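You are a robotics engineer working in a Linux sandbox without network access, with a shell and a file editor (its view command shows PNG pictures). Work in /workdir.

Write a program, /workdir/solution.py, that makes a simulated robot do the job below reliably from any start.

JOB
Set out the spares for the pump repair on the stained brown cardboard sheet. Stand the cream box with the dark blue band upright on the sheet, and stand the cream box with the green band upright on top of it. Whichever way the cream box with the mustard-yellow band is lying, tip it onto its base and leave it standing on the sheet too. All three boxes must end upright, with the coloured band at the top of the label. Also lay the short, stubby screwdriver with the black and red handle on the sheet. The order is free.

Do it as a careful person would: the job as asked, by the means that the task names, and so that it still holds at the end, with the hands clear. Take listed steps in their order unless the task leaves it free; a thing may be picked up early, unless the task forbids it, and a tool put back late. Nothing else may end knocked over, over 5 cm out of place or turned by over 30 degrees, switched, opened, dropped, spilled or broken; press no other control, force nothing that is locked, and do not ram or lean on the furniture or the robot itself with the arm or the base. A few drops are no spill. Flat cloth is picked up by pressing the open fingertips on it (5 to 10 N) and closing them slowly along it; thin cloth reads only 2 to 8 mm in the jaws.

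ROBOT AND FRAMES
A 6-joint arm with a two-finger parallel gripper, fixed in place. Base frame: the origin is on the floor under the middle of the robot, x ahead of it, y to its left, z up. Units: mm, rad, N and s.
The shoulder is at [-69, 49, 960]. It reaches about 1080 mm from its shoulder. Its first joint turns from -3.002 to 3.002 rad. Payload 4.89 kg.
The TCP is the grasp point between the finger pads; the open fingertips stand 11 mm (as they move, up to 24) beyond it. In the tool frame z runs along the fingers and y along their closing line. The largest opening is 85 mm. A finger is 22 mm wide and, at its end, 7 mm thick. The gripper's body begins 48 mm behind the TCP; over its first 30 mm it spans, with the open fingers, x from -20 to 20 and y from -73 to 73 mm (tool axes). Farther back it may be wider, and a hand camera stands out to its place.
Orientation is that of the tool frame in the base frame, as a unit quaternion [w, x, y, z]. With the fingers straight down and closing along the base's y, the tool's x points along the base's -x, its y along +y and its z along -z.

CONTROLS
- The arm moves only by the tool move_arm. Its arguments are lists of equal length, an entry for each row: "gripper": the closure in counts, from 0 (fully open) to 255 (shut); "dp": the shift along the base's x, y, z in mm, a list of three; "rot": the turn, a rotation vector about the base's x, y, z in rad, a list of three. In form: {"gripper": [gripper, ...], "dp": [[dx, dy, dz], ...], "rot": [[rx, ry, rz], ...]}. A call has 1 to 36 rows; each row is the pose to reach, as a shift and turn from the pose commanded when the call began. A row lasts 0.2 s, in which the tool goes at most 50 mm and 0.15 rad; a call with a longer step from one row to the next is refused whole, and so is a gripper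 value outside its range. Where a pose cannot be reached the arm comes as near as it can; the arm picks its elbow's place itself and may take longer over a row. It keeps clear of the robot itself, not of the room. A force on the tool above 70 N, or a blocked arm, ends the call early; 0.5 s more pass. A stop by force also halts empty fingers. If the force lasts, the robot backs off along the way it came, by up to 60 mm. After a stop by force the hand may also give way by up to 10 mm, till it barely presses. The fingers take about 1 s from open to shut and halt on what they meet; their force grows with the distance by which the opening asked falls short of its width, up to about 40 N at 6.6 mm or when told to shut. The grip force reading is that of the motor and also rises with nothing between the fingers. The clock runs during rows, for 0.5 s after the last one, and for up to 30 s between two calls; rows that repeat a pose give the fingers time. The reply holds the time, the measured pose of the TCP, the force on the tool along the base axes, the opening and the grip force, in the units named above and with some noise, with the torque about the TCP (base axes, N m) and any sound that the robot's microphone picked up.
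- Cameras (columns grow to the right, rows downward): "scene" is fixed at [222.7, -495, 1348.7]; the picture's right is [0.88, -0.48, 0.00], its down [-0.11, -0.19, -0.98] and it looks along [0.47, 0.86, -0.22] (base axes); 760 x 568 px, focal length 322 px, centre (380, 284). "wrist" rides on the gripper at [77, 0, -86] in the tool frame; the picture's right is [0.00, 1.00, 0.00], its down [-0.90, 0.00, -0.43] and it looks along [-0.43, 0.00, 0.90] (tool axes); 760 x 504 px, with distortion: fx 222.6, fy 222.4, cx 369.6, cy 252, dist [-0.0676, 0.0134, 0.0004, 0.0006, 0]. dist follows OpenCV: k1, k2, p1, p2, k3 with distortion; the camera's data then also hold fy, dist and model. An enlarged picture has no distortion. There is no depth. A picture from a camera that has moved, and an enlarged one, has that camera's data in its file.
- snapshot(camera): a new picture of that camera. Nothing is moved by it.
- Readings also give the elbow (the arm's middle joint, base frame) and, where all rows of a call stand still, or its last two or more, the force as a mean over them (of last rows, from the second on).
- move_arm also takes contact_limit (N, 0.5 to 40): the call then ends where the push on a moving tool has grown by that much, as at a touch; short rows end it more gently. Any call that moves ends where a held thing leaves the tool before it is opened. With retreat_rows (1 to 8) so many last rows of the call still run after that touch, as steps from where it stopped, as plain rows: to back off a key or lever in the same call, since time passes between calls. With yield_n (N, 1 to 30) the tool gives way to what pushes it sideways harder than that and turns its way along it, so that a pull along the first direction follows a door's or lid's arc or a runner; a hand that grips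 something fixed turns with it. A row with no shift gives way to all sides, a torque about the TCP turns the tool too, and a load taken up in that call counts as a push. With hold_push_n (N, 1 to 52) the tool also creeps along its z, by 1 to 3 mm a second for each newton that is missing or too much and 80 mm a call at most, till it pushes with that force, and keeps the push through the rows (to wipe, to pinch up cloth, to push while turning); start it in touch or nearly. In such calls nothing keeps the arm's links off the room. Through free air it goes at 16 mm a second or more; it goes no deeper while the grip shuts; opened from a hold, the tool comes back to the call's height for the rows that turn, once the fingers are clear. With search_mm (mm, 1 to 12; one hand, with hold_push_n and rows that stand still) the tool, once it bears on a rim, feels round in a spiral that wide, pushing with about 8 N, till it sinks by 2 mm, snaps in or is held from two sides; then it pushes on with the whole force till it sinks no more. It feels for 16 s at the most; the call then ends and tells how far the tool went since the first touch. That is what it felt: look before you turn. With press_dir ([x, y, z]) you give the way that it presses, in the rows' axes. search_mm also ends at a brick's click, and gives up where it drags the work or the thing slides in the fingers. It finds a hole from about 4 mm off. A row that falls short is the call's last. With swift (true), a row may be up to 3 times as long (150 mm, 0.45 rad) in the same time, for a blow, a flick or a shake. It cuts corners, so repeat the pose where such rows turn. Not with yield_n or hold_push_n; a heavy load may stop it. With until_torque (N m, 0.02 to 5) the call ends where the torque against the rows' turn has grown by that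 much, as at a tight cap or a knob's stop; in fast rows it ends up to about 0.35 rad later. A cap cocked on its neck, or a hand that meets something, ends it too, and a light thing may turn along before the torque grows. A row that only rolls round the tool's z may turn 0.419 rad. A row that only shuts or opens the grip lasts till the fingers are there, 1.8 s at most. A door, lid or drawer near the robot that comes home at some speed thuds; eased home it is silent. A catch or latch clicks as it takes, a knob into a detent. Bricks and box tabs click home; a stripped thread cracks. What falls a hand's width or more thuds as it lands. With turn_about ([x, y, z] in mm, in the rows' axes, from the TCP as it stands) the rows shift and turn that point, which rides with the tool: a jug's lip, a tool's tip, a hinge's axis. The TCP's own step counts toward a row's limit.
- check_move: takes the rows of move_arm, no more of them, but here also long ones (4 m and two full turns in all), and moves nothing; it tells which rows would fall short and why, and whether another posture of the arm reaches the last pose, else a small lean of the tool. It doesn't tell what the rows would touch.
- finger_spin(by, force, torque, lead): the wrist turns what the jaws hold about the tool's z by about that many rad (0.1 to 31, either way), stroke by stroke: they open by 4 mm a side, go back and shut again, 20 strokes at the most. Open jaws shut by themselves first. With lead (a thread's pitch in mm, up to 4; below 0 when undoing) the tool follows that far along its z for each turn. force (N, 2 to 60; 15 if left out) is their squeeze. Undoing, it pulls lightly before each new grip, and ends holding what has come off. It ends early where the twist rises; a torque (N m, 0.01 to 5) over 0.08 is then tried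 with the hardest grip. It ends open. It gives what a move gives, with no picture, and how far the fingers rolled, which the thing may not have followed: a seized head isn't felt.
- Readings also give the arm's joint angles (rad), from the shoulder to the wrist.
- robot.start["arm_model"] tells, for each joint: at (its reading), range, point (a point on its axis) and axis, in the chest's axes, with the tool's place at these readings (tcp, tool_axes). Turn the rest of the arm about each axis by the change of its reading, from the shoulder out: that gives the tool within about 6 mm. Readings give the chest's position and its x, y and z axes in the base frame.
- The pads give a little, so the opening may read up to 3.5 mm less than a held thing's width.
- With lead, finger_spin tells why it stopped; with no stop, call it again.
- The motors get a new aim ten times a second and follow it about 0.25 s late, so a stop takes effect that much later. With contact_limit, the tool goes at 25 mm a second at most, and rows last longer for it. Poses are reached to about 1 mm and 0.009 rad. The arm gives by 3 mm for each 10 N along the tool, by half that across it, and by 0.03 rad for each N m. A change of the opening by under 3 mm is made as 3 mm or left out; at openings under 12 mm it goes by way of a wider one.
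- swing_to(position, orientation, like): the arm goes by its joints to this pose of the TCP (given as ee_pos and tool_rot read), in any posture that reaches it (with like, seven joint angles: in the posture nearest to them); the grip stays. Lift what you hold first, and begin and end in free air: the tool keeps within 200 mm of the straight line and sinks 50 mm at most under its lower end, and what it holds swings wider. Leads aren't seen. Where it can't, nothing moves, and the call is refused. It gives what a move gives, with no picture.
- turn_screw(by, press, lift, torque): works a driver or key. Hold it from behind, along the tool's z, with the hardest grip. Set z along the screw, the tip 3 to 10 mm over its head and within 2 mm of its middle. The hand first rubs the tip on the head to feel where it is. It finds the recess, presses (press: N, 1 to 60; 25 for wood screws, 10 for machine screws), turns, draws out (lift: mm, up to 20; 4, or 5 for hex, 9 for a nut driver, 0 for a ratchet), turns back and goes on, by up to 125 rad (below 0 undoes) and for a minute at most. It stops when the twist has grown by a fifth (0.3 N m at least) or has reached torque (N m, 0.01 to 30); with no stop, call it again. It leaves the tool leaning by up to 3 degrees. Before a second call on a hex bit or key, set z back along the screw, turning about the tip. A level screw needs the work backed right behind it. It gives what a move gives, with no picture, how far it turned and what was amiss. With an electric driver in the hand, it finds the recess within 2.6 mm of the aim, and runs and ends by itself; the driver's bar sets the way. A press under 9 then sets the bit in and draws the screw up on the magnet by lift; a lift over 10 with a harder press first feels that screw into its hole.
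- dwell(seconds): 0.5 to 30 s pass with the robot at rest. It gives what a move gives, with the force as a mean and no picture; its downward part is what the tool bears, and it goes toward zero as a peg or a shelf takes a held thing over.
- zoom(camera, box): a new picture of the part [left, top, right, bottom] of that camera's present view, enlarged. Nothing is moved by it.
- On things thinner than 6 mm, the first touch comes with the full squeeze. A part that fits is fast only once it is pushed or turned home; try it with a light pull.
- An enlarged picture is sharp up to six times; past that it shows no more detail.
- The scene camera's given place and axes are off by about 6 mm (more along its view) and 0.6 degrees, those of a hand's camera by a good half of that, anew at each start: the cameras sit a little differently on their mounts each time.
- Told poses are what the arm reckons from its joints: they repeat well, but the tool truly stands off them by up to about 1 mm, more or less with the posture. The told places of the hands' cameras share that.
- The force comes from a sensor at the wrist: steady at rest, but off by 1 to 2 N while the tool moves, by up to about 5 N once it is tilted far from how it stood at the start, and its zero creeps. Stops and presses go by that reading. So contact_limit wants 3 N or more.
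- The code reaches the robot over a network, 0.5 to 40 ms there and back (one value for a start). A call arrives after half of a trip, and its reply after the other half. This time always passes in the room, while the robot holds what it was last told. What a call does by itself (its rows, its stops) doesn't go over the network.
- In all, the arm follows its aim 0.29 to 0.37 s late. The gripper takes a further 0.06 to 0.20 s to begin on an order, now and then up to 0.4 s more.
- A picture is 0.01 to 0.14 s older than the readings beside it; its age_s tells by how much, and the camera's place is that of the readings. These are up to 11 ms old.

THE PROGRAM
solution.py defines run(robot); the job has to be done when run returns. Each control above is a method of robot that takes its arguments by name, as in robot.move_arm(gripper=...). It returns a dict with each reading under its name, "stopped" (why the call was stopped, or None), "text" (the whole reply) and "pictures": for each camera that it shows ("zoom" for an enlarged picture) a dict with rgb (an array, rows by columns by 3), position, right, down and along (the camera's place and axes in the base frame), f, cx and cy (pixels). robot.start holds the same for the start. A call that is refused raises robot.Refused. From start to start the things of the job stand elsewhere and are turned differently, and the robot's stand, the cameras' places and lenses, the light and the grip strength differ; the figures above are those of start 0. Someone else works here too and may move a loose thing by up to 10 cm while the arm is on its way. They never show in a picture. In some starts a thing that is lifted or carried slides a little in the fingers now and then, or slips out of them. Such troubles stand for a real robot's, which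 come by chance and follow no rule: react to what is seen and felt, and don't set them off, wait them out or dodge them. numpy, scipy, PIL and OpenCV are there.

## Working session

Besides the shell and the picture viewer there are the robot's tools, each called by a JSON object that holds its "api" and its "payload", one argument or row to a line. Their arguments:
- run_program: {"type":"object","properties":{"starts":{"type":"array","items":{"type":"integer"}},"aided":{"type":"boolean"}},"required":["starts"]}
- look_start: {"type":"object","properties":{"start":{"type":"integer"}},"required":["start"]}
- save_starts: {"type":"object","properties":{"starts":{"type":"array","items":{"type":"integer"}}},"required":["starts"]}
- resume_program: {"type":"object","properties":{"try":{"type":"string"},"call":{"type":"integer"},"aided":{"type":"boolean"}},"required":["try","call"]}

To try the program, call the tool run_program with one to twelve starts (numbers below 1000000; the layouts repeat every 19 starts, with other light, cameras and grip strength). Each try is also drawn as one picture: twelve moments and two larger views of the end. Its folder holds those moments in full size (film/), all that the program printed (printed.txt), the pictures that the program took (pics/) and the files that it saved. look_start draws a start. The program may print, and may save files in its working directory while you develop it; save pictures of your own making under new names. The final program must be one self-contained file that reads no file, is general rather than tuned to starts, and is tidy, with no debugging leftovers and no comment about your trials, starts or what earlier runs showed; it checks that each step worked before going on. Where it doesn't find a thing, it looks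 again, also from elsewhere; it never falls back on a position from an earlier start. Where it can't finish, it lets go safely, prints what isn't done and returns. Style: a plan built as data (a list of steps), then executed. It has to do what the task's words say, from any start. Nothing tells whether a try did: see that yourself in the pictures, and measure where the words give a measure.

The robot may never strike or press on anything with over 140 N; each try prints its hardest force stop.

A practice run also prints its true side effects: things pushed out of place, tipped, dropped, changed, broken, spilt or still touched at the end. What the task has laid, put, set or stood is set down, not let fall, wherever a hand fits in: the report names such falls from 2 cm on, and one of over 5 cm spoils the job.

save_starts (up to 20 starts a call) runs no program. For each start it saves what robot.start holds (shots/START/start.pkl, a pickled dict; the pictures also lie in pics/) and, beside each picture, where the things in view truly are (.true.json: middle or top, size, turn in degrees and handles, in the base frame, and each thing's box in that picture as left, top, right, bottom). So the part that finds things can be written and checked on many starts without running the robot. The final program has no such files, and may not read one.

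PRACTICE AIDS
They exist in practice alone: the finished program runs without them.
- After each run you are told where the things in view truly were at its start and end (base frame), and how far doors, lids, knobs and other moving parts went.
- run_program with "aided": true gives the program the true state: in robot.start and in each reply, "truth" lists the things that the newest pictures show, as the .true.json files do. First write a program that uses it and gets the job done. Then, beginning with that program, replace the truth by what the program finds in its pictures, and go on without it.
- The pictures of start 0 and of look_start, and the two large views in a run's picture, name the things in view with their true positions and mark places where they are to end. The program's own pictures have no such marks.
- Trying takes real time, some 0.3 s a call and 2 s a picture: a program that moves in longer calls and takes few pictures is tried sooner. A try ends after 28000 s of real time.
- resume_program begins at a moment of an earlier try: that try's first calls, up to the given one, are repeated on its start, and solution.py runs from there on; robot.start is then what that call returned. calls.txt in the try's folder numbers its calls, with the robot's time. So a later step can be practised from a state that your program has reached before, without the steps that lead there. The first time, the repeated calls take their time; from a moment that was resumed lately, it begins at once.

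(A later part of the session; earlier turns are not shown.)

View /tmp/e6.png

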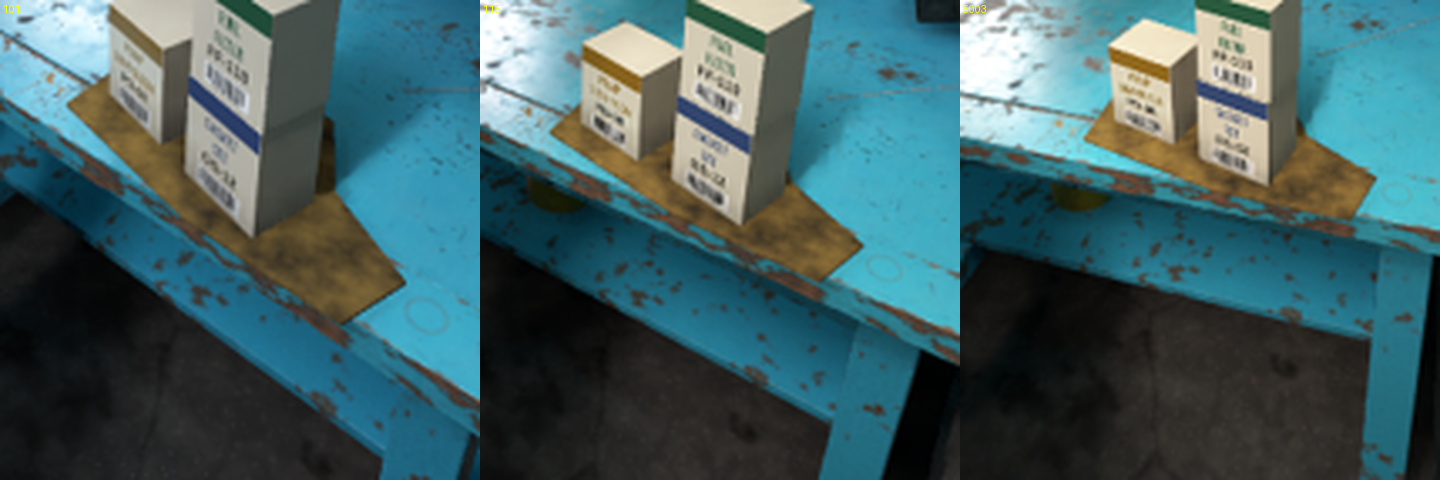

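View /tmp/e7.png

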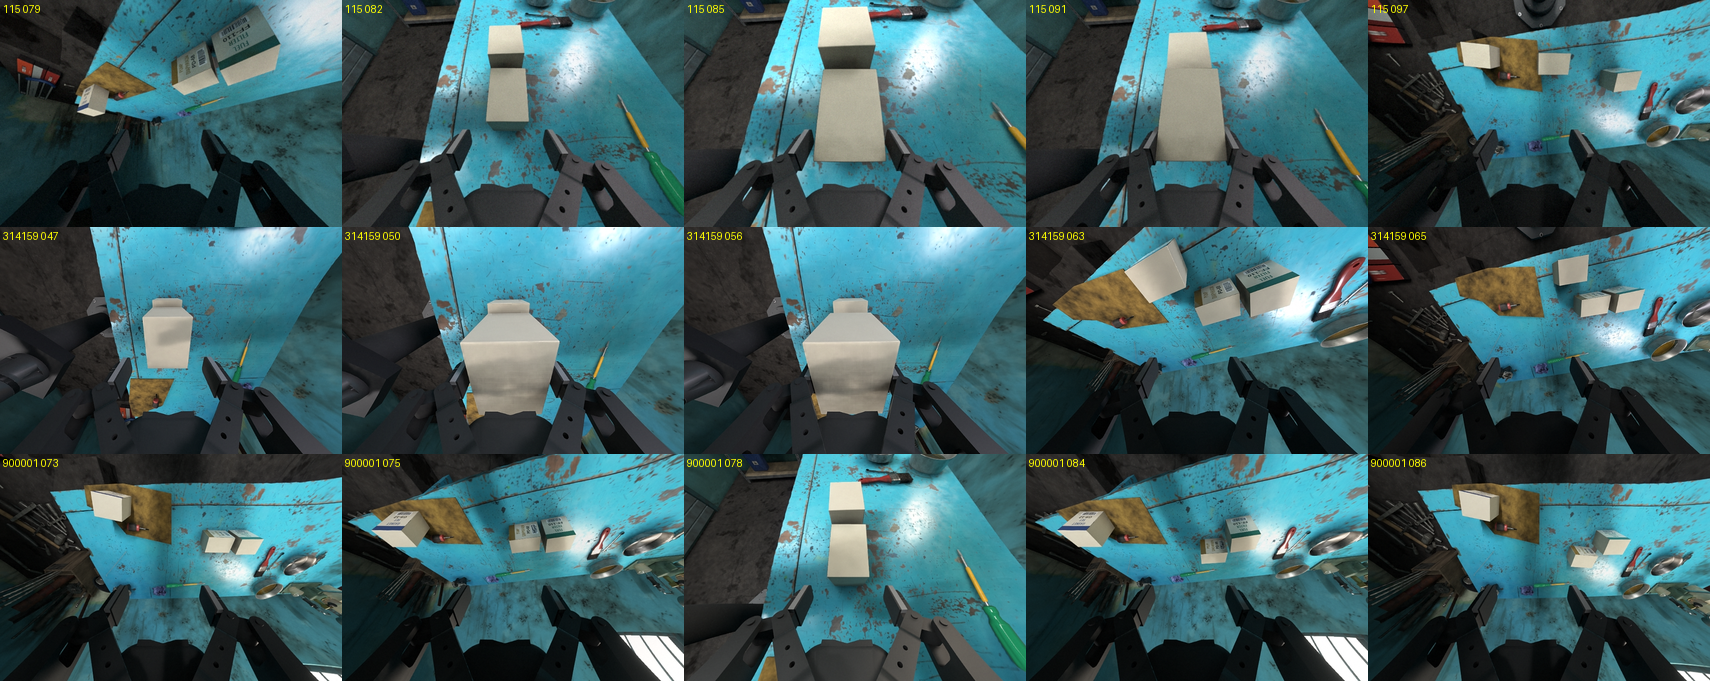

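```bash
cd /workdir && python - <<'EOF'
from PIL import Image, ImageDraw
import numpy as np
rows={112:['109','111','114','117','120','122'],5003:['110','112','115','118','121','123'],116:['073','075','078','081','085','087']}
out=[]
for s,ns in rows.items():
    r=[]
    for n in ns:
        im=Image.open(f"runs/035_start{s}/pics/{n}_wrist.png").convert("RGB").resize((304,202),Image.LANCZOS)
        ImageDraw.Draw(im).text((3,3),f"{s} {n}",fill=(255,255,0))
        r.append(np.asarray(im))
    out.append(np.hstack(r))
Image.fromarray(np.vstack(out)).save('/tmp/e8.png')
EOF
grep -nE "open\(|pickle|truth|imwrite|\.save\(|import os|import sys|import time" solution.py || echo "no file I/O or truth"
```

```text
no file I/O or truth
```

View /tmp/e8.png

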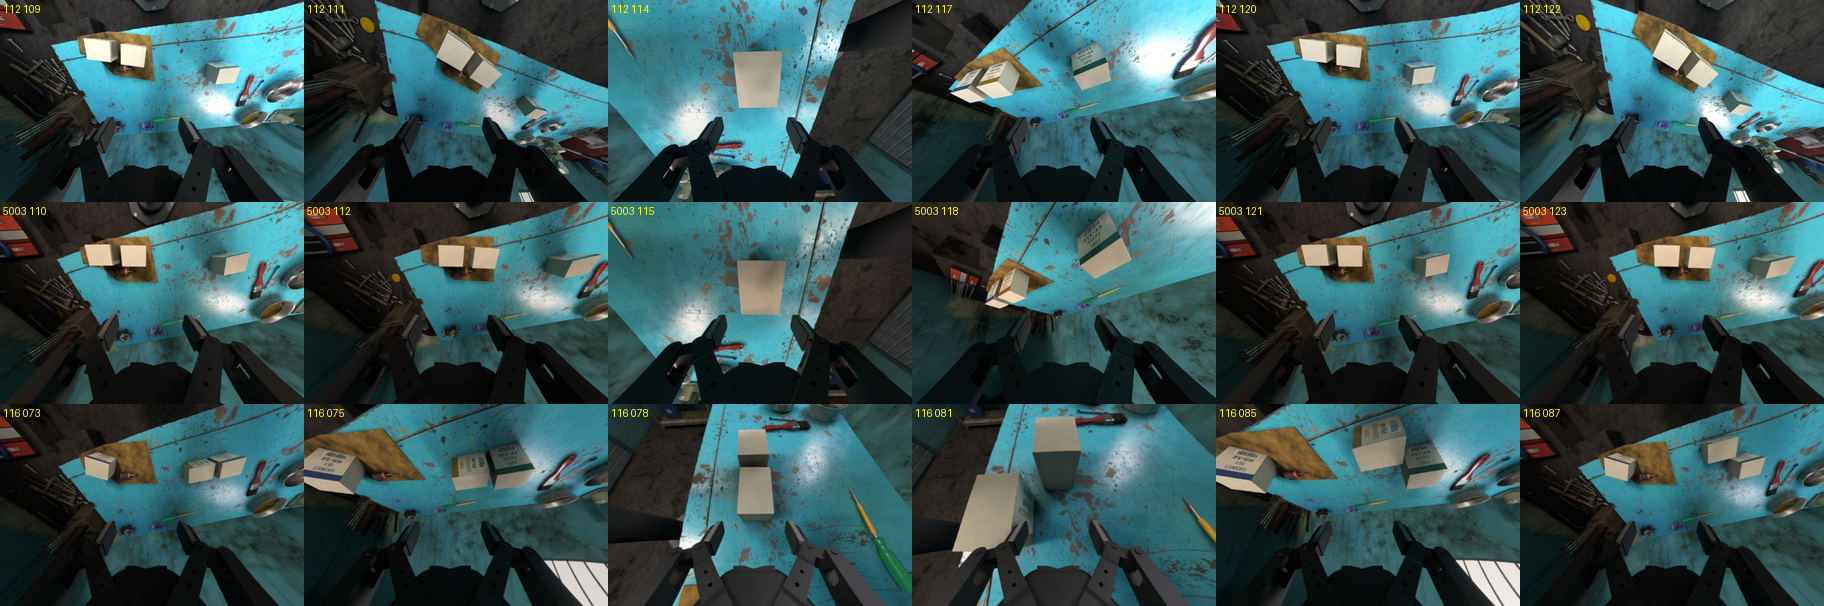

